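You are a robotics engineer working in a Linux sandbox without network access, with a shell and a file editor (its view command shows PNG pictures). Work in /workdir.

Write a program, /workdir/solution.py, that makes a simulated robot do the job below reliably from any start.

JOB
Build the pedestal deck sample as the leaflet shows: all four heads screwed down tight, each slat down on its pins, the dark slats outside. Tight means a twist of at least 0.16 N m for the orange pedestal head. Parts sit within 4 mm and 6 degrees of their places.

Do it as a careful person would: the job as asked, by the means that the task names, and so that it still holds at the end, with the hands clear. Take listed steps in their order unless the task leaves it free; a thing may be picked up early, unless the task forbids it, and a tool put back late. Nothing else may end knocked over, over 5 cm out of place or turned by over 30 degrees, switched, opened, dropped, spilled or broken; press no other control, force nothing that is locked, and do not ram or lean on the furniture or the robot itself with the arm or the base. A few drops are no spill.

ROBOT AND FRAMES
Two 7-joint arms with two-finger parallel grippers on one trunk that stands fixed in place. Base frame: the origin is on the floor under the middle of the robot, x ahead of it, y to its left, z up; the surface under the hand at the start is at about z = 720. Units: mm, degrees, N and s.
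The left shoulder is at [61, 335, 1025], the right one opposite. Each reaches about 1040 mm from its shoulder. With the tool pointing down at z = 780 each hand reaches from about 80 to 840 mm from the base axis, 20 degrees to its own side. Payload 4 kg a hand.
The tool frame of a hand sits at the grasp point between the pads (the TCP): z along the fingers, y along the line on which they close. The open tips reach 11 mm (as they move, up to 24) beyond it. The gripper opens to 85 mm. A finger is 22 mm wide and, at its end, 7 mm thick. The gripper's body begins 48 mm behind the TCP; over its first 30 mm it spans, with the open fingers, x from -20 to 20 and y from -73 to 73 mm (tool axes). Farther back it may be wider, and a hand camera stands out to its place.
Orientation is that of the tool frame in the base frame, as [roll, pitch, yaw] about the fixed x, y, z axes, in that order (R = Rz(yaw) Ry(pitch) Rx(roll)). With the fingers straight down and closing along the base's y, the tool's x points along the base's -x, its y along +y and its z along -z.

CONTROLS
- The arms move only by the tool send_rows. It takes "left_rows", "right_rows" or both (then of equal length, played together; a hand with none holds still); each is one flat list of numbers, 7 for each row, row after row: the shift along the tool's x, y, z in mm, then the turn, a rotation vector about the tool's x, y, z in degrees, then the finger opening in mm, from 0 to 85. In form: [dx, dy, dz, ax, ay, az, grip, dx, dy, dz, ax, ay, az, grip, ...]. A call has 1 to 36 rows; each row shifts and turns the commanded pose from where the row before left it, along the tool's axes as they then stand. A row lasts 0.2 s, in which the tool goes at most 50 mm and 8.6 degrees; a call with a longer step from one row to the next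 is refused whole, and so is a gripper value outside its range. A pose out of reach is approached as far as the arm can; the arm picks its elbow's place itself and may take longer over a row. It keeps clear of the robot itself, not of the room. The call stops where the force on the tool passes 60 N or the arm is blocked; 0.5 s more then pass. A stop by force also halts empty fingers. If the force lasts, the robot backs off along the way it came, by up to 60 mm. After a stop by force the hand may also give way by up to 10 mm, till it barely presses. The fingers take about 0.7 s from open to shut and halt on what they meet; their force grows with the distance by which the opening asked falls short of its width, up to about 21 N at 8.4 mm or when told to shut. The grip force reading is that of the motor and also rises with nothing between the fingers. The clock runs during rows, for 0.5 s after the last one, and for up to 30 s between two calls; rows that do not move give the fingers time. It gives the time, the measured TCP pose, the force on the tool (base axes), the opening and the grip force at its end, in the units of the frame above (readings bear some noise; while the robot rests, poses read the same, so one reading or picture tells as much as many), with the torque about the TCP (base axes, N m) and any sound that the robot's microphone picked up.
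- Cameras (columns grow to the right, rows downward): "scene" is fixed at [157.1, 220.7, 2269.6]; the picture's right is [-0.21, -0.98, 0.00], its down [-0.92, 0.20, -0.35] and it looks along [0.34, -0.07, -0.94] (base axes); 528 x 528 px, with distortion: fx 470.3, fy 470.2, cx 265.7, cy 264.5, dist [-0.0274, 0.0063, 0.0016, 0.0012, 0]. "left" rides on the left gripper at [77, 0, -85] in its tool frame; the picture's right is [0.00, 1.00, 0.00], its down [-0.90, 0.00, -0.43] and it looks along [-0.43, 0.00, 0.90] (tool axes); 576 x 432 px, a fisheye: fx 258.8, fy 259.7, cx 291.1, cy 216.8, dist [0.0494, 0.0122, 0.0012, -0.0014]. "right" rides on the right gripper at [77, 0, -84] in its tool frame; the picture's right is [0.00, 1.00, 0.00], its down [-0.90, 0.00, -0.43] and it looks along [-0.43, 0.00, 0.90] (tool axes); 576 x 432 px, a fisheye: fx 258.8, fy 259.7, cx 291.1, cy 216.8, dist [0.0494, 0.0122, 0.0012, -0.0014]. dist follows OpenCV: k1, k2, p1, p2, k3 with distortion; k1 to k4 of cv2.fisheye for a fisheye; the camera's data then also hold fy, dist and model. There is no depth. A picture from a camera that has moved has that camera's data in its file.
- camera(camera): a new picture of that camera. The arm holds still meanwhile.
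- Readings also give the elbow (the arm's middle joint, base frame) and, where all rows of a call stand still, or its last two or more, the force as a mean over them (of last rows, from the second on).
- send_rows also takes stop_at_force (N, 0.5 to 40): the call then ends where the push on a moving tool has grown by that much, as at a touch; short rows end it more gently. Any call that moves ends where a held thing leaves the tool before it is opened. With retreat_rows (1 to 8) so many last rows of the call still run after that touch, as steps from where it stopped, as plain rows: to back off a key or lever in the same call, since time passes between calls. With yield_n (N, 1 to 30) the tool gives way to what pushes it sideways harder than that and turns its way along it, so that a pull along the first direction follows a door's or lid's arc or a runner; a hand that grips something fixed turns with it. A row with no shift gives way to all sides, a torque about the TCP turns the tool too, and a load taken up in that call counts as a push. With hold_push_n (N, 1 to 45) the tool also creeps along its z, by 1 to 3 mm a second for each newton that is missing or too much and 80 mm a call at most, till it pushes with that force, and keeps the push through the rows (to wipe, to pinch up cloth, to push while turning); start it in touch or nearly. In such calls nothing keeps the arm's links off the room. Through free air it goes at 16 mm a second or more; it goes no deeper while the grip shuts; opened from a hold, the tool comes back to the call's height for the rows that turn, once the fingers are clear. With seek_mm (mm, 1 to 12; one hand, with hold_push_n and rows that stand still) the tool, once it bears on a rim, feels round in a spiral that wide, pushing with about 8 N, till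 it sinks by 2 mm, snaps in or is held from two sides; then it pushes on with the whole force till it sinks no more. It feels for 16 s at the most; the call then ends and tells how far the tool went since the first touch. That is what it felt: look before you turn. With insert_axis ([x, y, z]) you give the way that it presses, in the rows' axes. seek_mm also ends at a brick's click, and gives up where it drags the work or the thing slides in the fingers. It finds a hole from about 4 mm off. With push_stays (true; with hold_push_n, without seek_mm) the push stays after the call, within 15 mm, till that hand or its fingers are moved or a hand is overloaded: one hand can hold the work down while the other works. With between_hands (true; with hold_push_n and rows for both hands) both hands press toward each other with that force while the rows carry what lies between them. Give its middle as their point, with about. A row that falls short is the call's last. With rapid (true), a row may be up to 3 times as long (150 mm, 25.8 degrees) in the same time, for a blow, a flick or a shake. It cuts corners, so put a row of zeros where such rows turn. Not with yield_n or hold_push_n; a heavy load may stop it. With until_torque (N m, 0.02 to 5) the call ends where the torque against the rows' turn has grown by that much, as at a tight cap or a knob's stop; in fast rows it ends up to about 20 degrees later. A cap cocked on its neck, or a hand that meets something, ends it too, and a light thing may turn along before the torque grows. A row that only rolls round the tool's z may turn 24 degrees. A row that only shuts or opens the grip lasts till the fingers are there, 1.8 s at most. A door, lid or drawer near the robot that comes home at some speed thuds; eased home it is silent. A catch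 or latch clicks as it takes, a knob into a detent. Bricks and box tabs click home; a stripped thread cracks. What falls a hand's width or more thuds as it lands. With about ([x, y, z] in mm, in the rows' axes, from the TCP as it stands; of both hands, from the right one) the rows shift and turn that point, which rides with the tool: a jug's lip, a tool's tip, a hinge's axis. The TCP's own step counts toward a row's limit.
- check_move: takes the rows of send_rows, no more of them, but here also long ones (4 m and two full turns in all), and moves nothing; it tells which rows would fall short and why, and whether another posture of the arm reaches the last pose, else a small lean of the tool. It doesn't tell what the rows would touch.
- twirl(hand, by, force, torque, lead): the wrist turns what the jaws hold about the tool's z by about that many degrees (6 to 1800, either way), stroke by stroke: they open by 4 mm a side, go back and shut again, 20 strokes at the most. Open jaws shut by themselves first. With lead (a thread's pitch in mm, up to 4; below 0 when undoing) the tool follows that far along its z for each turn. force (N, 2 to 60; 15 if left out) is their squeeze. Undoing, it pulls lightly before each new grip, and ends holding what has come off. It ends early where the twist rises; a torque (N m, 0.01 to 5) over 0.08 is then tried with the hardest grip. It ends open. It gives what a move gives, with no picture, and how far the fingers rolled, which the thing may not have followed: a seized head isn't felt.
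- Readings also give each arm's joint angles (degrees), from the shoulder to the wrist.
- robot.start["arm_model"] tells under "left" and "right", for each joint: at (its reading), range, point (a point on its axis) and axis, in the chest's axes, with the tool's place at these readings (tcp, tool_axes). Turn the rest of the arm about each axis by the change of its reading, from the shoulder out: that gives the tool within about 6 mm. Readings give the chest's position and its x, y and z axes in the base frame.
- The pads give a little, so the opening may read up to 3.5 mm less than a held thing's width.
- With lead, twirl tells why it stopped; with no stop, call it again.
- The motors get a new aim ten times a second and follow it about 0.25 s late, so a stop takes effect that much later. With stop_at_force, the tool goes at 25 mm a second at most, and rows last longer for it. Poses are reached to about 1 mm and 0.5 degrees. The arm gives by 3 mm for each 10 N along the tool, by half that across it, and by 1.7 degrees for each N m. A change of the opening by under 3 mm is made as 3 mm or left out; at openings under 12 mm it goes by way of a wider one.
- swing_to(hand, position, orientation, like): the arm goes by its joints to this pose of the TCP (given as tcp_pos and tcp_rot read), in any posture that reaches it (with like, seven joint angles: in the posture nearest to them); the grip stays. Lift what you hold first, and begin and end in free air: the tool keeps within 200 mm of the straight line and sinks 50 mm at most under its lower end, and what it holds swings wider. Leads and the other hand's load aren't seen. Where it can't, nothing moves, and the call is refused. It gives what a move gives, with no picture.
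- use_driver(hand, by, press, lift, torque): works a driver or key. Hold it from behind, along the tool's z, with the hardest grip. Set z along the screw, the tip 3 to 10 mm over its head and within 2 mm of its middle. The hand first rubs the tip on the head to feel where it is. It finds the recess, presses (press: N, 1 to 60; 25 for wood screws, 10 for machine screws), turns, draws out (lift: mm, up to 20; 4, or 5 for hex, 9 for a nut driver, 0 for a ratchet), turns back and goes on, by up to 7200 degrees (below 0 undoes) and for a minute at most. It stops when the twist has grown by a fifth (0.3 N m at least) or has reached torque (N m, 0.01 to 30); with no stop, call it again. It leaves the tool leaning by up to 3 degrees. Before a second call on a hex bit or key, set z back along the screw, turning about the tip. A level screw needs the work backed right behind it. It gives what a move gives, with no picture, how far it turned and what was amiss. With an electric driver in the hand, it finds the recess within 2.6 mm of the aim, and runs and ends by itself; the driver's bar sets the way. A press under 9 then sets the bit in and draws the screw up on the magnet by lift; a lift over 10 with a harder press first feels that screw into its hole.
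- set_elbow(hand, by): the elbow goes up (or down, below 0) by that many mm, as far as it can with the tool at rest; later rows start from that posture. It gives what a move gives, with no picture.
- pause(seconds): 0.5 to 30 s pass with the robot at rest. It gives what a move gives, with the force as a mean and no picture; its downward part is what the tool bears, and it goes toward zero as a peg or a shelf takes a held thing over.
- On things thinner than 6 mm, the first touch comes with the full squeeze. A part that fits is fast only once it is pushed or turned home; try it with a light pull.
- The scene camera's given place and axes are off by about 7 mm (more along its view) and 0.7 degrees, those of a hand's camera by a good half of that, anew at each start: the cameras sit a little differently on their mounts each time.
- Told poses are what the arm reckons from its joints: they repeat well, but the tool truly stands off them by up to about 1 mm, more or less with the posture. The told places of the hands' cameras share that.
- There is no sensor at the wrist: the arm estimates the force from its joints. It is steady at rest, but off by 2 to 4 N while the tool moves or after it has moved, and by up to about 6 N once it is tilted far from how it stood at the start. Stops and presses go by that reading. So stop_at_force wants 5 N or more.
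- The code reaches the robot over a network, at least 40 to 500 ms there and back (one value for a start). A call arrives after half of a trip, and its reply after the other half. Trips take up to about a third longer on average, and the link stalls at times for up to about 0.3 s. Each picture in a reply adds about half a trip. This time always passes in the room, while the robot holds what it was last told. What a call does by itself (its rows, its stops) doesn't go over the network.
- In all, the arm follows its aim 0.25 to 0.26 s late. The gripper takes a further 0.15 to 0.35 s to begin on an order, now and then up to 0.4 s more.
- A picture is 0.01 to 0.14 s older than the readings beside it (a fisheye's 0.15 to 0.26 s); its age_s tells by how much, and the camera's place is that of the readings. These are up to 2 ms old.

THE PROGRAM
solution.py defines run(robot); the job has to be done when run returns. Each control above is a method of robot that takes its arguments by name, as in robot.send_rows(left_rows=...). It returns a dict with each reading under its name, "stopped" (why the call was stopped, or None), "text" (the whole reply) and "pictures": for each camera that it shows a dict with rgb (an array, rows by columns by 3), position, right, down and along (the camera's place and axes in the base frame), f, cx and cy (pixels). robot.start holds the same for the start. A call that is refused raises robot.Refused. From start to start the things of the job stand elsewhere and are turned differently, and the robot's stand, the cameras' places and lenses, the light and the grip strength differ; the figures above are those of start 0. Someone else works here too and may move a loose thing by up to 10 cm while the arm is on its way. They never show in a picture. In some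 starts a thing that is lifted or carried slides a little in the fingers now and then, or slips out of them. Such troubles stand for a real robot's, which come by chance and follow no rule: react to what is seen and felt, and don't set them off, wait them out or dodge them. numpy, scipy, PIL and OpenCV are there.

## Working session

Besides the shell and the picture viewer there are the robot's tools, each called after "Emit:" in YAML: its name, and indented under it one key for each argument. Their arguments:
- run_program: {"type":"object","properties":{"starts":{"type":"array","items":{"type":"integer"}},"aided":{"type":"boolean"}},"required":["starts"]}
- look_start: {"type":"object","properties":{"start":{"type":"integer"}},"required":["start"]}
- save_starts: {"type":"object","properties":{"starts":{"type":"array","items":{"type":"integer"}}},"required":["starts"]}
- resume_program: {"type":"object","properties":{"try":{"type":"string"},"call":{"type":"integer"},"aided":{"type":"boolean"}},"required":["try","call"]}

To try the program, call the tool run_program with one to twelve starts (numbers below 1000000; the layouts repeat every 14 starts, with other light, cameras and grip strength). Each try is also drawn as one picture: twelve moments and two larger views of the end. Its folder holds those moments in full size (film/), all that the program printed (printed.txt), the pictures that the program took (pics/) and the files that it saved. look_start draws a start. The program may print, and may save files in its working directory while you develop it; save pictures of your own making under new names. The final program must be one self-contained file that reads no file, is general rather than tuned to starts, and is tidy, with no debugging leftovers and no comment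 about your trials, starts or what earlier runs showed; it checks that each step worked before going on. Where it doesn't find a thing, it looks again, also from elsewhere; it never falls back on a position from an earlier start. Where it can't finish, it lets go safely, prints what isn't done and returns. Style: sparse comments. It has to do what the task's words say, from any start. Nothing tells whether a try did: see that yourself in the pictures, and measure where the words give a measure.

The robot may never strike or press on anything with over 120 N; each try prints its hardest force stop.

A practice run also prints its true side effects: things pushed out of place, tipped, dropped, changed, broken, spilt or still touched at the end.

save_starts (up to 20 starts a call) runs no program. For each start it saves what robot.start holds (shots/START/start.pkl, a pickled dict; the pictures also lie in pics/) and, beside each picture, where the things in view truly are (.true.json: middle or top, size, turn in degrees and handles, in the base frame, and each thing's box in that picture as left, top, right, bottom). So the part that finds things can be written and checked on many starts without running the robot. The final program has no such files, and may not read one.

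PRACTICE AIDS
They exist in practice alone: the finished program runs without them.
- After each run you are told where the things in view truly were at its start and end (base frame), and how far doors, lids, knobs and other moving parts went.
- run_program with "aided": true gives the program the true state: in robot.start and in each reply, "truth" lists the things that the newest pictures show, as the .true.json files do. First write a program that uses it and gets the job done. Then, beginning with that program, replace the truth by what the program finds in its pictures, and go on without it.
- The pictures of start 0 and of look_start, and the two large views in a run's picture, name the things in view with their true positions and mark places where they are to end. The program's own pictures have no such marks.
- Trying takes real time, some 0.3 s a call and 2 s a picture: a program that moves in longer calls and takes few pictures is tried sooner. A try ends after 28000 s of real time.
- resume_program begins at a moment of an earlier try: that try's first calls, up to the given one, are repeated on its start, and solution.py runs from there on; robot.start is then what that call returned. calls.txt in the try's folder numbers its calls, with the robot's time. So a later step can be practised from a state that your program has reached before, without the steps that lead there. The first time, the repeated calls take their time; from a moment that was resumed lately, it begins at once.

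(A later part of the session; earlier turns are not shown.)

```bash
cd /workdir; ls; wc -l src/*.py; ls dev; ls -d */ | head -50; ls tries 2>/dev/null | tail -30
```

```text
dbg.txt
dev
pics
runs
shots
solution.py
src
start0
    99 src/a_geom.py
   207 src/b_shapes.py
   238 src/c_vision.py
    63 src/d_terrain.py
   302 src/e_find.py
   156 src/f_arm.py
   175 src/g_plan.py
   639 src/h_job.py
   116 src/z_debug.py
  1995 total
base0.py
build.sh
cal0.py
cal1.py
cal2.py
cal3.py
cal4.py
cal5.py
cam.py
col.py
col2.py
col3.py
col4.py
colacc.pkl
dims.py
ev.sh
h.py
lay.py
lg.sh
mock.py
mock2.py
mont.py
mount2L.npy
old
ortho.py
pic.py
rp.py
rs.py
sb.py
sub.py
t1.py
t2.py
t3.py
worlds.pkl
x_tumble.py
dev/
pics/
runs/
shots/
src/
start0/
```

```bash
cd /workdir; cat src/a_geom.py src/b_shapes.py src/c_vision.py
```

```text
"""Builds the pedestal deck sample. Lengths are in mm, angles in degrees, poses are 4 x 4 matrices."""
import collections
import copy
import functools
import itertools

import cv2
import numpy as np
from numpy.linalg import inv
from scipy.spatial import ConvexHull, cKDTree
from scipy.spatial.transform import Rotation

UP = np.array([0., 0., 1.])
DOWN = np.diag([1., -1., -1., 1.])


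class Trouble(Exception):
    """A step did not work."""


class Hopeless(Trouble):
    """A step did not work, and is unlikely to at another go."""


class Slipped(Trouble):
    def __init__(self, part):
        super().__init__(f'a {part.kind} left the fingers')
        self.part = part


# ---------------------------------------------------------------- poses

def shift(x=0., y=0., z=0.):
    T = np.eye(4)
    T[:3, 3] = x, y, z
    return T


def turn(x=0., y=0., z=0.):
    T = np.eye(4)
    T[:3, :3] = cv2.Rodrigues(np.radians([float(x), float(y), float(z)]))[0]
    return T


def nudge(v):
    return shift(*v[:3]) @ turn(*v[3:6])


def apply(T, points):
    return np.asarray(points, float) @ T[:3, :3].T + T[:3, 3]


def rotvec(T):
    return Rotation.from_matrix(T[:3, :3]).as_rotvec(degrees=True)


def about(point, T):
    return shift(*point) @ T @ shift(*-np.asarray(point, float))


def unit(v):
    return v / (np.linalg.norm(v, axis=-1, keepdims=True) + 1e-12)


def wrap(angle, period=360.):
    return (angle + period / 2) % period - period / 2


def swing(axis):
    """The level rotation vector that takes the vertical to this axis."""
    return unit(np.cross(UP, axis)) * np.degrees(np.arccos(np.clip(axis[2], -1, 1)))


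def heading(T):
    return np.degrees(np.arctan2(T[1, 0], T[0, 0]))


def lean(T):
    return np.degrees(np.arccos(np.clip(T[2, 2], -1, 1)))


def apart(A, B):
    return np.linalg.norm(A[:3, 3] - B[:3, 3])


def spread(low, high, step):
    n = max(1, int(round((high - low) / step)))
    return low + (np.arange(n) + .5) * (high - low) / n


def grid(*axes):
    return np.stack(np.meshgrid(*axes, indexing='ij'), -1).reshape(-1, len(axes)).astype(float)


def ring(radius, z, n, x=0., y=0.):
    a = (np.arange(n) + .5) * 2 * np.pi / n
    return np.c_[x + radius * np.cos(a), y + radius * np.sin(a), np.full(n, float(z))]


# ---------------------------------------------------------------- shapes

def faces(corners):
    return np.unique(ConvexHull(corners).equations.round(4), axis=0).astype(np.float32)


def pierced(planes, eye, rays, margin):
    rate = planes[:, :3] @ rays.T + np.float32(1e-9)
    t = (margin - planes[:, :3] @ eye - planes[:, 3]).astype(np.float32)[:, None] / rate
    return np.where(rate < 0, t, 0).max(0) < np.where(rate > 0, t, 1).min(0).clip(max=1)


class Solid:
    """Convex pieces, which hide and collide, and points on edges, which are matched in pictures."""

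    def __init__(self):
        self.pieces, self.rounds = [], []
        self.points, self.tangents = np.zeros((0, 3)), np.zeros((0, 3))

    def piece(self, corners):
        self.pieces.append((np.array(corners, float), faces(corners)))
        self.corners = np.vstack([c for c, _ in self.pieces])
        self.low, self.high = self.corners.min(0), self.corners.max(0)
        self.bounds = faces(grid(*zip(self.low, self.high)))
        return self

    def box(self, x, y, z):
        return self.piece(grid(x, y, z))

    def mark(self, points, tangents):
        self.points = np.vstack([self.points, points])
        self.tangents = np.vstack([self.tangents, np.broadcast_to(unit(tangents), points.shape)])
        return self

    def line(self, a, b, step):
        a, b = np.array(a, float), np.array(b, float)
        return self.mark(a + spread(0, 1, step / np.linalg.norm(b - a))[:, None] * (b - a), b - a)

    def circle(self, radius, z, x=0., y=0.):
        points = ring(radius, z, int(12 + 1.3 * radius), x, y)
        return self.mark(points, np.cross(UP, points - [x, y, z]))

    def profile(self, half, width):
        """Edges of a bar along x whose side view is the given half outline and its mirror image."""
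        outline = half + [(-x, z) for x, z in half[::-1]]
        near, far = ([(x, y, z) for x, z in outline] for y in (-width / 2, width / 2))
        for i in range(len(outline)):
            for a, b in ((near[i - 1], near[i]), (far[i - 1], far[i]), (near[i], far[i])):
                self.line(a, b, 6. if np.linalg.norm(np.subtract(a, b)) > 60 else 2.)
        return self

    def lathe(self, profile, x=0., y=0., sides=16):
        for (r0, z0), (r1, z1) in zip(profile, profile[1:]):
            self.rounds += [(x, y, r0 + s * (r1 - r0), z0 + s * (z1 - z0), (r0 - r1) / (z1 - z0))
                            for s in spread(0, 1, 2.5 / (z1 - z0))]
        return self.piece(np.vstack([ring(r, z, sides, x, y) for r, z in profile]))

    def edges(self, eye):
        """Edge points and their tangents, with the contours of round pieces as seen from eye."""
        if not self.rounds:
            return self.points, self.tangents
        x, y, r, z, slope = np.array(self.rounds * 2).T
        cos = (r - slope * (eye[2] - z)) / np.hypot(eye[0] - x, eye[1] - y)
        a = np.arctan2(eye[1] - y, eye[0] - x) + np.arccos(np.clip(cos, -1, 1)) * np.repeat([1, -1], len(self.rounds))
        points = np.c_[x + r * np.cos(a), y + r * np.sin(a), z]
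        tangents = unit(np.c_[-slope * np.cos(a), -slope * np.sin(a), np.ones(len(a))])
        real = np.abs(cos) < 1
        return np.vstack([self.points, points[real]]), np.vstack([self.tangents, tangents[real]])

    def hides(self, eye, points, margin):
        """Which of the lines from eye to the points pass through the solid."""
        rays = (points - eye).astype(np.float32)
        hidden = pierced(self.bounds, eye, rays, margin)
        if hidden.any():
            hidden[hidden] = np.any([pierced(planes, eye, rays[hidden], margin) for _, planes in self.pieces], axis=0)
        return hidden

    def distance(self, points):
        """A lower bound of each point's distance; below zero inside."""
        return np.min([(planes[:, :3] @ points.T + planes[:, 3:]).max(0) for _, planes in self.pieces], axis=0)

    @functools.lru_cache(None)
    def filling(self, step):
        points = grid(*(spread(a, b, step) for a, b in zip(self.low, self.high)))
        return points[self.distance(points) < -1]

    @functools.lru_cache(None)
    def skin(self, step):
        """Points all over the surface."""
        points = []
        for corners, _ in self.pieces:
            for triangle in corners[ConvexHull(corners).simplices]:
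                n = int(np.linalg.norm(triangle - np.roll(triangle, 1, 0), axis=1).max() / step) + 1
                points += [np.array([i, j, n - i - j]) @ triangle / n for i in range(n + 1) for j in range(n + 1 - i)]
        points = np.vstack([self.corners, points])
        return points[np.unique(np.round(points / step), axis=0, return_index=True)[1]]


# Each thing's origin is the middle of its underside; a bar's x runs along its length.
STUD_X, STUD_Y = 52., 85.
PINS = (-78., -26., 26., 78.)
SLOT = 114.
BOARD = np.array([309.5, 1136., 11.])


def slab(x, y, z):
    return Solid().box((-x / 2, x / 2), (-y / 2, y / 2), (0, z)).profile([(x / 2, 0), (x / 2, z)], y)


def paver_shape():
    s = slab(229.5, 269.5, 12)
    for x, y in grid((-STUD_X, STUD_X), (-STUD_Y, STUD_Y)):
        for profile in ([(42, 12), (42, 15), (27, 21)], [(27, 21), (27, 24)], [(18.3, 24), (18.3, 42), (15.5, 46)]):
            s.lathe(profile, x, y)
        s.circle(42, 12, x, y).circle(42, 15, x, y).circle(15.5, 46, x, y)
    return s


def head_shape():
    s = Solid().lathe([(26.3, 0), (26.3, 29.8)], sides=24).lathe([(4.9, 29.8), (4.9, 49), (3, 52)], sides=8)
    return s.circle(26.3, 0).circle(26.3, 29.8).circle(3, 52)


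def pad_shape():
    s = Solid().lathe([(23.9, 0), (23.9, 7.6)], sides=24)
    return s.circle(23.9, 0).circle(23.9, 7.6).circle(5.6, 0).circle(5.6, 7.6)


def joist_shape():
    s, top = Solid().box((-127, 127), (-15, 15), (0, 13)), 27.6
    for x in ((-127, -121), (-107, 107), (121, 127)):
        s.box(x, (-15, 15), (0, top))
    for x, z in grid((-STUD_X, STUD_X), (0, top)):
        s.circle(5.9, z, x)
    for x in PINS:
        s.lathe([(4, top), (4, 34), (1.5, 38)], x, sides=8).circle(4, top, x)
    return s.profile([(127, 0), (127, top), (121, top), (121, 13), (107, 13), (107, top)], 30)


def rim_shape():
    s = Solid().box((-129.5, 129.5), (-5.8, 5.8), (12.5, 46.8))
    for x in ((-129.5, -101), (-69, 69), (101, 129.5)):
        s.box(x, (-5.8, 5.8), (0, 46.8))
    return s.profile([(69, 0), (69, 12.5), (101, 12.5), (101, 0), (129.5, 0), (129.5, 46.8)], 11.6)


def surroundings():
    """Room kept free round the board: the next bench and what stands on it, the leaflet, the walls."""
    s = Solid().box((-400, 400), (-900, -640), (0, 142)).box((-330, 400), (-900, -695), (0, 335))
    s.piece([(x, y, z) for y in (165, 600) for x, z in ((172, 0), (172, 10), (322, 272), (400, 272), (400, 0))])
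    return s.box((-400, 400), (648, 800), (0, 700)).box((375, 450), (-900, 800), (0, 700))


def tip(gap):
    """How far the finger tips reach beyond the TCP."""
    return float(np.interp(gap, (12, 30, 48, 54, 70, 85), (24.3, 23.3, 21., 19.9, 16.2, 11.2)))


@functools.lru_cache(None)
def hand_shape(gap):
    """The fingers, and the rest of the gripper."""
    fingers, body, h, t = Solid(), Solid(), gap / 2, tip(gap)
    for side in (-1, 1):
        for solid, half, outline in (
                (fingers, 11, [(h, t), (h + 7.5, t), (h + 14, t - 22), (h + 14, t - 38), (h, t - 38)]),
                (body, 19.5, [(h + 1, t - 37), (h + 14, t - 37), (h + 14, t - 48), (20, -80), (5, -74)]),
                (body, 14, [(h + 8, t - 35), (h + 31, t - 40), (h + 33, t - 48), (68, -88), (40, -88)])):
            solid.piece([(x, side * y, z) for x in (-half, half) for y, z in outline])
    return fingers, body.piece(np.vstack([grid((-19, 19), (-20, 20), (-48,)), ring(40, -72, 8), ring(40, -100, 8)]))


def open_finger_edges():
    s, back, front, end = Solid().box((-1, 1), (-1, 1), (-60, -58)), -10.3, 9.1, 10.5
    for inner, outer in ((42.5, 50.7), (-42.5, -50.7)):
        s.line((back, inner, end - 32), (back, inner, end - 1), 1.5)
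        s.line((back + 1, inner, end), (front - 1, inner, end), 1.5)
        s.line((front, inner * 1.02, end), (front, outer * .98, end), .4)
        s.line((front, outer, end - 1), (front, outer, end - 7), 1)
    return s


class Thing:
    def __init__(self, kind, pose):
        self.kind, self.solid, self.pose = kind, SHAPES[kind], pose

    @property
    def middle(self):
        return apply(self.pose, self.solid.filling(4.).mean(0))

    def skin(self, step):
        return apply(self.pose, self.solid.skin(step))

    def distance(self, points):
        return self.solid.distance(apply(inv(self.pose), points))


SHAPES = dict(board=slab(*BOARD), room=surroundings(), paver=paver_shape(), fingers=open_finger_edges(),
              head=head_shape(), pad=pad_shape(), joist=joist_shape(), rim=rim_shape(),
              sand=slab(259, 47, 19.5), walnut=slab(259.4, 47.6, 19.5),
              rack=Solid().box((-49, -31), (-14, 14), (0, 14)).box((31, 49), (-14, 14), (0, 14)),
              deck=slab(254, 260, 112))
COUNTS = dict(head=4, sand=2, walnut=2, rim=2, joist=2, pad=4)
DISCS, SLATS = ('head', 'pad'), ('sand', 'walnut')
# Width and height without the pins.
SECTIONS = dict(head=(53, 30), pad=(48, 8), joist=(30, 28), rim=(12, 47), sand=(48, 20), walnut=(48, 20))


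# ---------------------------------------------------------------- pictures

# Each material from glare to shade, as log red/green, log green/blue and log green, less those of the plywood.
TINTS = dict(board=[(-.02, -.04, .25), (.03, .04, -.3), (.09, .1, -.9), (.11, .14, -1.3)],
             table=[(.22, -.29, -.6), (.46, -.19, -1.03), (.58, -.12, -1.5), (.55, .05, -2.)],
             head=[(.3, -.05, -.15), (.5, .4, -.54), (.62, .9, -.92), (.8, 1.3, -1.4), (.62, .6, -1.5)],
             pad=[(-.18, -.36, -.8), (-.14, -.31, -1.15), (-.09, -.22, -1.5), (0, -.1, -2.4)],
             joist=[(-.24, -.43, .7), (-.12, -.28, -.15), (-.09, -.22, -.65), (-.01, -.11, -.64)],
             rim=[(-.13, -.21, .5), (-.1, -.16, .03), (-.07, -.12, -.45), (-.04, -.06, -.7)],
             sand=[(.06, -.02, .1), (.12, .11, -.33), (.16, .21, -.63), (.33, .58, -1.83)],
             walnut=[(-.01, -.25, -.6), (.12, -.05, -1.08), (.19, .11, -1.52), (.36, .35, -2.35)])
CONCRETE = (-.11, -.24, -.35)
TINT_LOW, TINT_STEP, TINT_BINS = np.array([-.5, -.7, -3.2]), np.array([.02, .03, .15]), np.array([75, 75, 30])


@functools.lru_cache(None)
def tint_odds():
    bins, likeness = TINT_LOW + (grid(*map(np.arange, TINT_BINS)) + .5) * TINT_STEP, {}
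    for kind, knots in TINTS.items():
        scale = np.array([.025, .04, .25]) * (2 if kind == 'head' else 1)
        curve = np.vstack([np.linspace(a, b, 12) for a, b in zip(knots, knots[1:])])
        likeness[kind] = (1 + cKDTree(curve / scale).query(bins / scale)[0] ** 2 / 4) ** -4
    total = sum(likeness.values()) + .001
    return {kind: (value / total).astype(np.float32) for kind, value in likeness.items()}


def camera_pose(picture):
    T = shift(*picture['position'])
    axes = np.array([picture['right'], picture['down'], picture['along']]).T
    T[:3, :3] = Rotation.from_matrix(axes).as_matrix()
    return T


class Camera:
    """A hand's fisheye. Calibration corrects its mount on the tool and finds how plywood looks to it."""

    def __init__(self, picture, tool):
        self.mount = inv(tool) @ camera_pose(picture)
        self.focal = np.array([picture['f'], picture['fy']])
        self.centre = np.array([picture['cx'], picture['cy']])
        self.bend = [*picture['dist'][::-1], 1.]
        self.plywood = np.zeros(3)

    def pixels(self, points):
        r = np.hypot(points[..., 0], points[..., 1]) + 1e-9
        angle = np.minimum(np.arctan2(r, points[..., 2]), 1.6)
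        return self.centre + self.focal * points[..., :2] * (angle * np.polyval(self.bend, angle ** 2) / r)[..., None]


def sample(image, pixels):
    flat = pixels.reshape(-1, 2).astype(np.float32)
    block = np.resize(flat, (len(flat) // 512 + 1, 512, 2))
    values = cv2.remap(image, block, None, cv2.INTER_LINEAR, borderMode=cv2.BORDER_REPLICATE)
    return values.reshape(-1, *image.shape[2:])[:len(flat)].reshape(pixels.shape[:-1] + image.shape[2:])


class View:
    def __init__(self, picture, camera, tool, gap):
        self.camera, self.tool = camera, tool
        rgb = cv2.GaussianBlur(np.asarray(picture['rgb'], np.float32), (0, 0), .7)
        self.image = 2.5 * rgb - 1.5 * rgb.mean(2, keepdims=True)
        self.grain = np.percentile(np.linalg.norm(np.diff(self.image[20:260, 90:-90], axis=0), axis=2), 40)
        r, g, b = cv2.split(np.log(cv2.GaussianBlur(rgb, (0, 0), .8) + 4))
        self.tints = cv2.merge([r - g, g - b, g])
        free = cv2.circle(np.zeros(g.shape, np.uint8), camera.centre.astype(int).tolist(), int(.52 * g.shape[1]), 1, -1)
        for corners, _ in itertools.chain(*(solid.pieces for solid in hand_shape(round(gap)))):
            outline = camera.pixels(apply(inv(camera.mount), (corners + corners[:, None]).reshape(-1, 3) / 2))
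            cv2.fillConvexPoly(free, cv2.convexHull(outline.astype(np.int32)), 0)
        self.free = cv2.erode(free, np.ones((9, 9)), borderValue=0)

    @property
    def pose(self):
        return self.tool @ self.camera.mount

    @property
    def eye(self):
        return self.pose[:3, 3]

    def pixels(self, points):
        return self.camera.pixels(apply(inv(self.pose), points))

    def tint(self, points):
        return sample(self.tints, self.pixels(points))

    def darkness(self, points):
        return np.median(self.tints[..., 2]) - self.tint(points)[:, 2]

    def without(self, points, radius):
        """The view with the pixels round these points blanked out."""
        view = copy.copy(self)
        view.free = self.free.copy()
        for pixel in self.pixels(points).round().astype(int).tolist():
            cv2.circle(view.free, pixel, radius, 0, -1)
        return view

    def looks_like(self, kind, points):
        """How likely the colour seen at each point is that of this kind of thing."""
        bins = (self.tint(points) - self.camera.plywood - TINT_LOW) / TINT_STEP
        return tint_odds()[kind][np.ravel_multi_index(bins.astype(int).T, TINT_BINS, mode='clip')]

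    def shows(self, points, others=()):
        """Which points lie in the picture and are hidden neither by the hand nor by the other things."""
        seen = sample(self.free, self.pixels(points)) > 0
        for other in others:
            if seen.any():
                back = inv(other.pose)
                seen[seen] = ~other.solid.hides(apply(back, self.eye), apply(back, points[seen] + 2 * UP), .5)
        return seen


class Outline:
    """The edge points of a thing that a view shows, each with the best edge of the picture within reach."""

    def __init__(self, thing, view, others, reach):
        self.thing, self.view = thing, view
        eye = apply(inv(thing.pose), view.eye)
        points, tangents = thing.solid.edges(eye)
        seen = ~thing.solid.hides(eye, points + .3 * unit(eye - points), -.05)
        seen[seen] = view.shows(apply(thing.pose, points[seen]), [o for o in others if o is not thing])
        self.points, self.tangents = points[seen], tangents[seen]
        self.across = np.cross(self.tangents, unit(self.points - eye))
        at = self.pixels(self.points)
        along = unit(self.pixels(self.points + .2 * self.tangents) - at)
        self.normals = along[:, ::-1] * [-1, 1]
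        steps = np.arange(-reach - 1, reach + 1.01, .5)
        line = at[:, None] + steps[:, None] * self.normals[:, None]
        colours = sum(sample(view.image, line + k * along[:, None]) for k in (-1.2, 0, 1.2)) / 3
        slope = np.linalg.norm(colours[:, 2:] - colours[:, :-2], axis=-1)
        before, here, after, steps = slope[:, :-2], slope[:, 1:-1], slope[:, 2:], steps[2:-2]
        merit = np.sqrt(here) * (here >= before) * (here > after) * np.exp(-2 * (steps / reach) ** 2)
        best = np.arange(len(at)), merit.argmax(1)
        before, here, after, real = before[best], here[best], after[best], merit[best] > 0
        offset = steps[best[1]] + .25 * (before - after) / np.minimum(before - 2 * here + after, -1e-6)
        self.targets = at + self.normals * (offset * real)[:, None]
        self.strength = np.maximum(here * real - view.grain, 0) * np.sqrt(150 / (colours.mean((1, 2)) + 15))
        self.weights = np.minimum(self.strength / 24, 1) * np.linalg.norm(self.across, axis=1)

    def pixels(self, points):
        return self.view.pixels(apply(self.thing.pose, points))

    def misses(self):
        return ((self.pixels(self.points) - self.targets) * self.normals).sum(1)


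def fit(pairs, move, sigma, others=(), reaches=(10, 6, 4, 2.5, 2)):
    """Finds the x, of about the size sigma, with which move(x) lays each pair's thing on the edges in its view."""
    x, prior = np.zeros(len(sigma)), (1.2 / np.array(sigma, float)) ** 2

    def misses(at):
        move(at)
        return np.concatenate([o.misses() for o in outlines])

    for reach in reaches:
        outlines = [Outline(thing, view, others, reach) for thing, view in pairs]
        weights, r, step = np.concatenate([o.weights for o in outlines]), misses(x), np.zeros(len(x))
        J = np.array([misses(x + .01 * e) - r for e in np.eye(len(x))]) * 100
        for scale in reach * np.array([1, .5, .3, .2, .2, .2]):
            w = weights / (1 + ((r + step @ J) / scale) ** 2)
            step = -np.linalg.solve((J * w) @ J.T + np.diag(prior), J @ (w * r) + prior * x)
        x = x + step
        move(x)
    return x


def align(things, views, sigma, others=(), frame=None, **options):
    """Moves the things as one onto their edges; sigma holds for shifts and turns in frame."""
    frame = things[0].pose if frame is None else frame
    starts = [inv(frame) @ thing.pose for thing in things]

    def move(x):
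        for thing, start in zip(things, starts):
            thing.pose = frame @ nudge(x) @ start

    return fit(list(itertools.product(things, views)), move, sigma, others, **options)


def edge_hits(thing, views, others):
    """How well each edge point in sight is confirmed, and how much it tells of each of the thing's axes."""
    outlines = [Outline(thing, view, others, 2.5) for view in views]
    hits = np.concatenate([np.clip((o.strength - 2) / 8, 0, 1) * np.exp(-(o.misses() / 1.4) ** 4) for o in outlines])
    return hits, np.vstack([o.across for o in outlines]) ** 2


def edge_support(thing, views, others=(), unseen=0.):
    """The share of the thing's edges that the views confirm, for each of its two level directions."""
    hits, weights = edge_hits(thing, views, others)
    return np.delete((hits @ weights + [unseen, 0, 0]) / (weights.sum(0) + 1), np.abs(thing.pose[2, :3]).argmax())


def colour_support(thing, views, others=()):
    points, others = apply(thing.pose, thing.solid.filling(4.)), [other for other in others if other is not thing]
    points = points[points[:, 2] >= np.percentile(points[:, 2], 80) - .5]
    odds = np.concatenate([view.looks_like(thing.kind, points[view.shows(points, others)]) for view in views])
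    return odds.sum() / (len(odds) + 2)


def support(thing, views, others=(), unseen=0.):
    """From 0 to 1: how well the views bear out the thing's pose. Ends that are out of sight count as unseen."""
    mirrors = thing.kind == 'joist'
    colour = 1. if mirrors else min(1., 2 * colour_support(thing, views, others))
    return colour * edge_support(thing, views, others, unseen).min()


def best_views(thing, views, count=4):
    points = apply(thing.pose, thing.solid.points[::5])
    merits = np.array([view.shows(points) @ np.linalg.norm(points - view.eye, axis=1) ** -2 for view in views])
    return [views[i] for i in np.argsort(-merits)[:count] if merits[i] >= .3 * merits.max()]


def calibrate(views, things, sigmas):
    """Corrects a camera's mount by the things and the open fingers."""
    camera, fingers, close = views[0].camera, Thing('fingers', np.eye(4)), [copy.copy(view) for view in views]
    for view in close:
        view.tool, view.free = np.eye(4), np.ones_like(view.free)
    mount, places, pairs = camera.mount, [thing.pose for thing in things], [(fingers, view) for view in close]

    def move(x):
        camera.mount = mount @ nudge(x[:6])
        for thing, place, change in zip(things, places, x[6:].reshape(-1, 6)):
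            thing.pose = place @ nudge(change)

    fit(pairs, move, [6] * 3 + [.01] * 3, reaches=(20, 14, 8, 4))
    mount = camera.mount
    pairs += [(thing, view) for thing in things for view in best_views(thing, views, 6)]
    fit(pairs, move, np.r_[5, 5, 5, 1, 1, 1, np.ravel(sigmas)], things, (14, 10, 6, 4, 2.5, 2, 2))


def learn_plywood(paver, views):
    def tints(x, y, z, step):
        points = apply(paver.pose, grid(spread(-x, x, step), spread(-y, y, step), [z]))
        return np.vstack([view.tint(points[view.shows(points, [paver])]) for view in views])

    guess, around = np.median(tints(100, 130, 12, 5), 0) - CONCRETE, tints(150, 600, 0, 8)
    for _ in range(4):
        guess = np.median(np.vstack([guess, around[(np.abs(around - guess) < (.07, .12, .8)).all(1)]]), 0)
    views[0].camera.plywood = guess
```

```bash
cd /workdir; cat src/d_terrain.py src/e_find.py
```

```text
# ---------------------------------------------------------------- heights

class Terrain:
    """The height of all that stands on the table, in cells of 1 mm."""
    CORNER, SIZE = np.array([150, -800]), np.array([1050, 1850])

    def __init__(self, things):
        self.table = next(thing.pose[2, 3] for thing in things if thing.kind == 'board')
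        heights = np.full(self.SIZE, self.table, np.float32)
        for thing in things:
            pose = shift(*-self.CORNER) @ thing.pose
            for corners, planes in thing.solid.pieces:
                corners, planes = apply(pose, corners), planes @ inv(pose)
                low, high = np.clip([corners.min(0)[:2], corners.max(0)[:2] + 2], 0, self.SIZE).astype(int)
                x, y = np.ix_(*(np.arange(a, b, dtype=np.float32) for a, b in zip(low, high)))
                top = np.zeros(high - low, np.float32)
                if top.size:
                    outline = cv2.convexHull(np.round((corners[:, :2] - low)[:, ::-1] * 16).astype(np.int32))
                    cv2.fillConvexPoly(top, outline, corners[:, 2].max(), shift=4)
                    for a, b, c, d in planes[planes[:, 2] > .2].tolist():
                        np.minimum(top, -(a * x + d + b * y) / c, out=top)
                    window = heights[low[0]:high[0], low[1]:high[1]]
                    np.maximum(window, top, out=window)
        self.maps = {0: heights}

    def under(self, points, margin=0):
        if margin not in self.maps:
            self.maps[margin] = cv2.dilate(self.maps[0], np.ones((2 * margin + 1,) * 2))
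        cells = np.clip(points[..., :2] - self.CORNER + .5, 0, self.SIZE - 1).astype(int)
        return self.maps[margin][cells[..., 0], cells[..., 1]]

    def rise(self, poses, points, margin):
        """How far each pose must go up for its points to be clear; below zero where there is room to spare."""
        world = points @ poses[:, :3, :3].transpose(0, 2, 1) + poses[:, None, :3, 3]
        return (self.under(world, margin) - world[..., 2]).max(1)

    def bears(self, part):
        return self.rise(part.pose[None], part.solid.skin(4.), 0)[0] > -14

    def buries(self, part):
        skin = part.skin(8.)
        return (self.under(skin) > skin[:, 2] + 5).mean() > .25

    def tippings(self, part):
        """Poses in which the part would rest about here, if it does not stay as it is."""
        poses, middle = [part.pose], apply(inv(part.pose), part.middle)
        for bias in np.vstack([ring(0, 0, 1), apply(turn(z=45), ring(8, 0, 4))]):
            pose = part.pose
            for _ in range(4):
                points, pivot = apply(pose, part.solid.skin(3. if part.kind in DISCS else 6.)), apply(pose, middle)
                planes = ConvexHull(np.c_[(points - pivot)[:, :2], self.under(points) - points[:, 2]]).equations
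                planes = planes[planes[:, 2] > .7]
                if not len(planes):
                    break
                plane = planes[((planes[:, :3] @ bias + planes[:, 3]) / planes[:, 2]).argmax()]
                pose = shift(z=-plane[3] / plane[2]) @ about(pivot, turn(*swing(plane[:3]))) @ pose
                if plane[2] > .9999:
                    break
            if all(lean(pose @ inv(other)) > 2.5 or apart(pose, other) > 4 for other in poses):
                poses.append(pose)
        return poses[1:]


# ---------------------------------------------------------------- finding things

SEEN, SURE = .42, .72


def overhead(views, value, xs, ys, z, unseen):
    """The mean of value(view, points) over the views, on the level plane at z."""
    points = grid(xs, ys, [z])
    total, count = np.full(len(points), .1 * unseen), np.full(len(points), .1)
    for view in views:
        steep = unit(view.eye - points)[:, 2]
        seen = steep > .4
        seen[seen] = view.shows(points[seen])
        total[seen] += 4 * steep[seen] ** 3 * value(view, points[seen])
        count[seen] += 4 * steep[seen] ** 3
    return (total / count).astype(np.float32).reshape(len(xs), len(ys))


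def find_paver(views, z):
    """By the dark feet of its four pedestals."""
    xs, ys, cells = np.arange(300., 1200, 5), np.arange(-600., 1000, 5), np.arange(-135., 136, 5)
    dark = overhead(views, View.darkness, xs, ys, z + 18, 0)
    size, guesses = (len(cells),) * 2, []
    contrast = np.sqrt(cv2.blur(dark ** 2, size) - cv2.blur(dark, size) ** 2 + .01)
    for yaw in range(-88, 89, 4):
        feet = (SHAPES['paver'].distance(apply(turn(z=-yaw), grid(cells, cells, [14]))) < 0).reshape(size)
        match = cv2.filter2D(dark, -1, (feet - feet.mean()) / feet.std()) / contrast
        i, j = np.unravel_index(match.argmax(), match.shape)
        guesses.append((match[i, j], xs[i], ys[j], yaw))
    _, x, y, yaw = max(guesses)
    paver = Thing('paver', shift(x, y, z) @ turn(z=yaw))
    best = best_views(paver, views, 1)
    align([paver], best, (10, 10, 6, .01, .01, 4))
    return paver if edge_support(paver, best).min() > .5 else None


def find_board(views, paver):
    board = Thing('board', paver.pose @ shift(z=-BOARD[2]))
    xs, ys = np.arange(-400., 401, 4), np.arange(-900., 901, 4)
    points = apply(paver.pose, grid(xs, ys, [0]))
    wood = np.max([view.looks_like('board', points) * view.shows(points) * (unit(view.eye - points)[:, 2] > .7)
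                   for view in views], 0)
    table = np.max([view.looks_like('table', points) * view.shows(points) for view in views], 0)
    match = cv2.blur((wood - 2 * table + .3).reshape(len(xs), -1), (BOARD[1::-1] / 4).astype(int).tolist())
    i, j = np.unravel_index(match.argmax(), match.shape)
    board.pose = board.pose @ shift(xs[i], ys[j])
    align([board], views, (8, 8, .01, .01, .01, 1), [paver])
    return board


def stances(kind, tumbled):
    """The ways in which a part can rest on a level surface, each with the turns about the vertical that differ."""
    if kind == 'pad':
        ways = [(0, 1), (90, 180)]
    elif kind == 'head':
        ways = [(0, 1), (90, 360), (139, 360)]
    else:
        ways = [(0, 180), (90, 360), (180, 180)] if kind in ('joist', 'rim') else [(0, 180), (90, 180)]
    for roll, period in ways if tumbled else ways[:1]:
        solid = SHAPES[kind]
        x, y, _ = apply(turn(x=roll), solid.filling(4.).mean(0))
        pose = shift(-x, -y, -apply(turn(x=roll), solid.corners)[:, 2].min()) @ turn(x=roll)
        yield pose, np.arange(0, period, 15 if kind in DISCS else 3)


def guesses(kind, views, xs, ys, level, stance, yaws):
    """Poses at which the colours on two level planes match the part's sections, with their merits."""
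    solid, cell = SHAPES[kind], xs[1] - xs[0]
    inner = apply(stance, solid.filling(4.))
    n = int((np.abs(inner[:, :2]).max() + 14) / cell)
    cells, matches = np.arange(-n, n + 1) * cell, np.zeros((len(yaws), len(xs), len(ys)), np.float32)
    heights = np.percentile(inner[:, 2], [95] if kind == 'joist' else [5, 95])
    for z in heights:
        inside = solid.distance(apply(inv(stance), grid(cells, cells, [z]))) < 0
        inside = inside.astype(np.float32).reshape(len(cells), -1)
        around = cv2.dilate(inside, cv2.getStructuringElement(cv2.MORPH_ELLIPSE, (9, 9))) - inside
        mask = (inside / inside.sum() - .7 * around / around.sum()) / len(heights)
        odds = overhead(views, lambda view, at: view.looks_like(kind, at), xs, ys, level + z, .3)
        for match, yaw in zip(matches, yaws):
            turned = cv2.warpAffine(mask, cv2.getRotationMatrix2D((n, n), float(yaw), 1), mask.shape)
            match += cv2.filter2D(odds, -1, turned, borderType=cv2.BORDER_CONSTANT)
    best = matches.max(0)
    for i, j in np.argwhere((best == cv2.dilate(best, np.ones((13, 13)))) & (best > .15)):
        yield best[i, j], shift(xs[i], ys[j], level) @ turn(z=yaws[matches[:, i, j].argmax()]) @ stance


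def straight_edges(view, others, xs, ys, z):
    """The long edges that no known thing accounts for, as pairs of points on the level plane at z."""
    for thing in others:
        outline = Outline(thing, view, others, 2)
        known = np.vstack([outline.points + k * outline.tangents for k in (-2, 0, 2)])
        view = view.without(apply(thing.pose, known), 2)
    pixels = view.pixels(grid(xs, ys, [z])).reshape(len(xs), len(ys), 2)
    edges = cv2.Canny(np.sqrt(sample(view.image, pixels).clip(0, 255) * 255).astype(np.uint8), 15, 35, L2gradient=True)
    lines = cv2.HoughLinesP(edges * sample(view.free, pixels), 1, np.pi / 720, 70, minLineLength=110, maxLineGap=14)
    if lines is None:
        return []
    lines = [np.array([[xs[b], ys[a], z], [xs[d], ys[c], z]]) for a, b, c, d in lines.reshape(-1, 4)]
    return sorted(lines, key=lambda line: -np.linalg.norm(line[1] - line[0]))[:25]


def edges_in_space(views, others, low, high):
    """Each long edge that two views share, as a frame whose x runs along it."""
    def cut(eye, points, origin, normal):
        rays = points - eye
        return eye + rays * ((origin - eye) @ normal / (rays @ normal + 1e-9))[:, None]

    xs, ys = (np.arange(a, b) for a, b in zip(low[:2], high[:2]))
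    seen, frames = [(view.eye, straight_edges(view, others, xs, ys, low[2] + 50)) for view in views], []
    for (eye, lines), (other_eye, other_lines) in itertools.combinations(seen, 2):
        for line, other in itertools.product(lines, other_lines):
            normal, other_normal = unit(np.cross(*line - eye)), unit(np.cross(*other - other_eye))
            ends = np.vstack([cut(eye, line, other_eye, other_normal), cut(other_eye, other, eye, normal)])
            along = unit(np.cross(normal, other_normal))
            first, last = ends[np.argsort(ends @ along)[[0, -1]]]
            frame = shift(*(first + last) / 2)
            frame[:3, :3] = np.c_[along, side := unit(np.cross(UP, along)), np.cross(along, side)]
            if (abs(normal @ other_normal) < .99 and (ends > low).all() and (ends < high).all()
                    and 130 < np.linalg.norm(last - first) < 300
                    and all(np.abs(apply(inv(known), ends)[:, 1:]).max() > 3 for known in frames)):
                frames.append(frame)
    return frames


def other_sides(kind):
    """The turns that leave a part filling about the same space."""
    rolls = range(0, 360, dict(joist=90, rim=180, head=180).get(kind, 360))
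    return [about(SECTIONS[kind][1] / 2 * UP, turn(x=roll)) for roll in rolls]


def guesses_by_edges(kind, views, others, low, high):
    """Poses of a fallen bar that has one of its long edges on an edge in space."""
    def ranked(poses, direction):
        parts = [Thing(kind, pose) for pose in poses]
        parts = [part for part in parts if not terrain.buries(part) and not overlaps(part, others)]
        return sorted(parts, key=lambda part: -edge_support(part, views, others)[direction:].prod())

    terrain, (width, height) = Terrain(others), SECTIONS[kind]
    corners = grid([0], [width / 2], [height] if kind in SLATS else [0, height])
    ways = [turn(x=roll) @ shift(*-corner) for corner in corners for roll in range(0, 360, 20)
            if apply(turn(x=roll), unit(corner - height / 2 * UP))[2] > -.2]
    poses = [frame @ way for frame in edges_in_space(views, others, low, high)[:16] for way in ways]
    for part in ranked(poses, 1)[:5]:
        starts = [part.pose @ shift(x) @ side for x in range(-48, 49, 4) for side in other_sides(kind)]
        for best in ranked(starts, 0)[:1]:
            yield best.pose


def overlaps(thing, others):
    points = apply(thing.pose, thing.solid.filling(4.)[::7])
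    return any((other.distance(points) < -1.5).mean() > (.4 if other.kind == 'paver' else .15)
               for other in others if other is not thing)


def refine(part, views, others, terrain):
    """Fits the part as it lies, level or tipped over an edge beneath it. Gives the support."""
    views, results = best_views(part, views), []

    def attempt(pose, tipped):
        part.pose = pose
        align([part], views, (5, 5, .8, 1.5, 1.5, 4) if tipped else (5, 5, .6, .2, .2, 4), others, shift(*part.middle))
        results.append((support(part, views, others) * (not overlaps(part, others)) - .02 * tipped, part.pose, tipped))
        merit, part.pose, tipped = max(results, key=lambda result: result[0])
        return merit, tipped

    merit, tipped = attempt(part.pose, False)
    for _ in range(2):
        for pose in terrain.tippings(part) if merit > .12 else ():
            merit, tipped = attempt(pose, True)
        if merit < .62 and part.kind not in DISCS and edge_support(part, views, others)[1] > .35:
            for pose in [part.pose @ shift(along) for along in (8, -8, 16, -16, 26, -26)]:
                merit, tipped = attempt(pose, tipped) if merit < .62 else (merit, tipped)
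        elif not tipped:
            break
    return merit


def hole_contrast(slat, view):
    """How much darker than its surround the top of a slat is at the places of its holes."""
    contrast = 0.
    for x in (-STUD_Y, STUD_Y):
        points = apply(slat.pose, np.vstack([ring(1.5, 19.5, 4, x), ring(11, 19.5, 10, x)]))
        if view.shows(points).all() and unit(view.eye - points[0]) @ slat.pose[:3, 2] > .25:
            shade = view.tint(points)[:, 2]
            contrast = max(contrast, shade[4:].min() - shade[:4].mean())
    return contrast


def tell_sides(part, views, known=True):
    """Only its holes tell a slat's underside."""
    flip = shift(z=19.5) @ turn(x=180)
    if part.kind in SLATS:
        if not known and part.pose[2, 2] < 0:
            part.pose = part.pose @ flip
        if max(hole_contrast(part, view) for view in views) > .25:
            part.pose = part.pose @ flip


def tell_top(part, views, others):
    """Turns the part onto the side that its pins or notches bear out, and sinks none of them into the ground."""
    def evidence(trial):
        align([trial], views, (2, 2, 2, 3, 3, 3), others, shift(*trial.middle), reaches=(5, 3, 2))
        hits, weights = edge_hits(trial, views, others)
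        sunk = any(other.distance(trial.skin(3.)).min() < -4 for other in others if other.kind not in COUNTS)
        return not sunk, (hits - .4) @ weights.sum(1)

    if len(sides := other_sides(part.kind)) > 1:
        part.pose = max((Thing(part.kind, part.pose @ side) for side in sides), key=evidence).pose


def best_fit(part, views, others, starts, sigma, frame=None, unseen=0.):
    """Fits the part from one start after another, till one is well borne out. Gives the support."""
    results = []
    for part.pose in starts:
        align([part], views, sigma, others, frame)
        merit = support(part, views, others) - .03 if results else support(part, views, others, unseen)
        results.append((merit, part.pose))
        if merit > SURE:
            break
    merit, part.pose = max(results, key=lambda result: result[0])
    tell_sides(part, views)
    return merit


def polish(part, merit, views, others):
    """Tries other leans on a part whose fit leaves doubt. Gives the support."""
    views = best_views(part, views)
    while merit < SURE:
        leans = np.vstack([ring(20, 0, 6), ring(45, 0, 8), ring(80, 0, 8)])
        if part.kind not in DISCS:
            leans = np.outer(sorted(range(-165, 181, 15), key=abs)[:12 if part.kind in SLATS else 24], part.pose[:3, 0])
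        trial, starts = copy.copy(part), [about(part.middle, turn(*by)) @ part.pose for by in leans]
        better = best_fit(trial, views, others, starts, (4, 4, 4, 6, 6, 6), shift(*part.middle))
        if better < merit + .01 or overlaps(trial, others):
            break
        merit, part.pose = better, trial.pose
    return merit


def ranked_guesses(kind, views, low, high, levels, fallen):
    xs, ys = (np.arange(a, b, 2.5) for a, b in zip(low[:2], high[:2]))
    found = [guess for level in levels for way in stances(kind, fallen)
             for guess in guesses(kind, views, xs, ys, level, *way)]
    return [Thing(kind, pose) for _, pose in sorted(found, key=lambda guess: -guess[0])]


def pick_out(tried, count, least):
    found = []
    for merit, part in sorted(tried, key=lambda result: -result[0]):
        if merit > least and len(found) < count and not overlaps(part, found):
            found.append(part)
    return found


def seek(kind, count, views, others, low, high):
    """Up to count upright parts of a kind, besides the known things, between two corners of the table."""
    terrain, tried = Terrain(others), []
    for part in ranked_guesses(kind, views, low, high, [terrain.table + BOARD[2]], False):
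        sure = [other for merit, other in tried if merit > SURE]
        if len(sure) >= count or len(tried) >= count + 5:
            break
        if not overlaps(part, others + sure) and terrain.bears(part):
            tried.append((refine(part, views, others + sure, terrain), part))
    return pick_out(tried, count, SEEN)


def seek_fallen(kind, count, views, others, low, high, seats):
    """The same for parts that may have fallen: into one of the seats, onto other things, onto any side."""
    for twin in others:
        if twin.kind == kind:
            views = [view.without(apply(twin.pose, twin.solid.skin(3.)), 3) for view in views]
    terrain, tried = Terrain(others), []

    def fits():
        for seat in seats:
            part, starts = Thing(kind, seat), [seat @ shift(z=z) for z in (0, 5, 11)]
            yield best_fit(part, best_views(part, views), others, starts, (2, 2, 3, 3, 3, 1)), part
        levels = terrain.table + np.array([0, 11, 25, 41, 59, 77, 103, 123])
        parts = ranked_guesses(kind, views, low, high, levels, True)
        for part in itertools.islice((p for p in parts if not overlaps(p, others) and terrain.bears(p)), count + 14):
            yield refine(part, views, others, terrain), part
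        for pose in guesses_by_edges(kind, views, others, low, high) if kind not in DISCS else ():
            part = Thing(kind, pose)
            yield best_fit(part, best_views(part, views), others, [pose], (4, 4, 4, 8, 2, 2)), part
        for merit, part in sorted(tried, key=lambda result: -result[0])[:count + 2]:
            if .15 < merit < SURE:
                part = copy.copy(part)
                yield polish(part, merit, views, others), part

    for merit, part in fits():
        if (part.middle > low).all() and (part.middle < high).all():
            tell_sides(part, views, known=False)
            in_sight = max(view.shows(part.skin(8.), others).mean() for view in views)
            tried.append((merit * min(1, 2 * in_sight), part))
        if len(pick_out(tried, count, .85)) == count:
            break
    found = pick_out(tried, count, .5)
    for part in found:
        tell_top(part, best_views(part, views), others)
    return found
```

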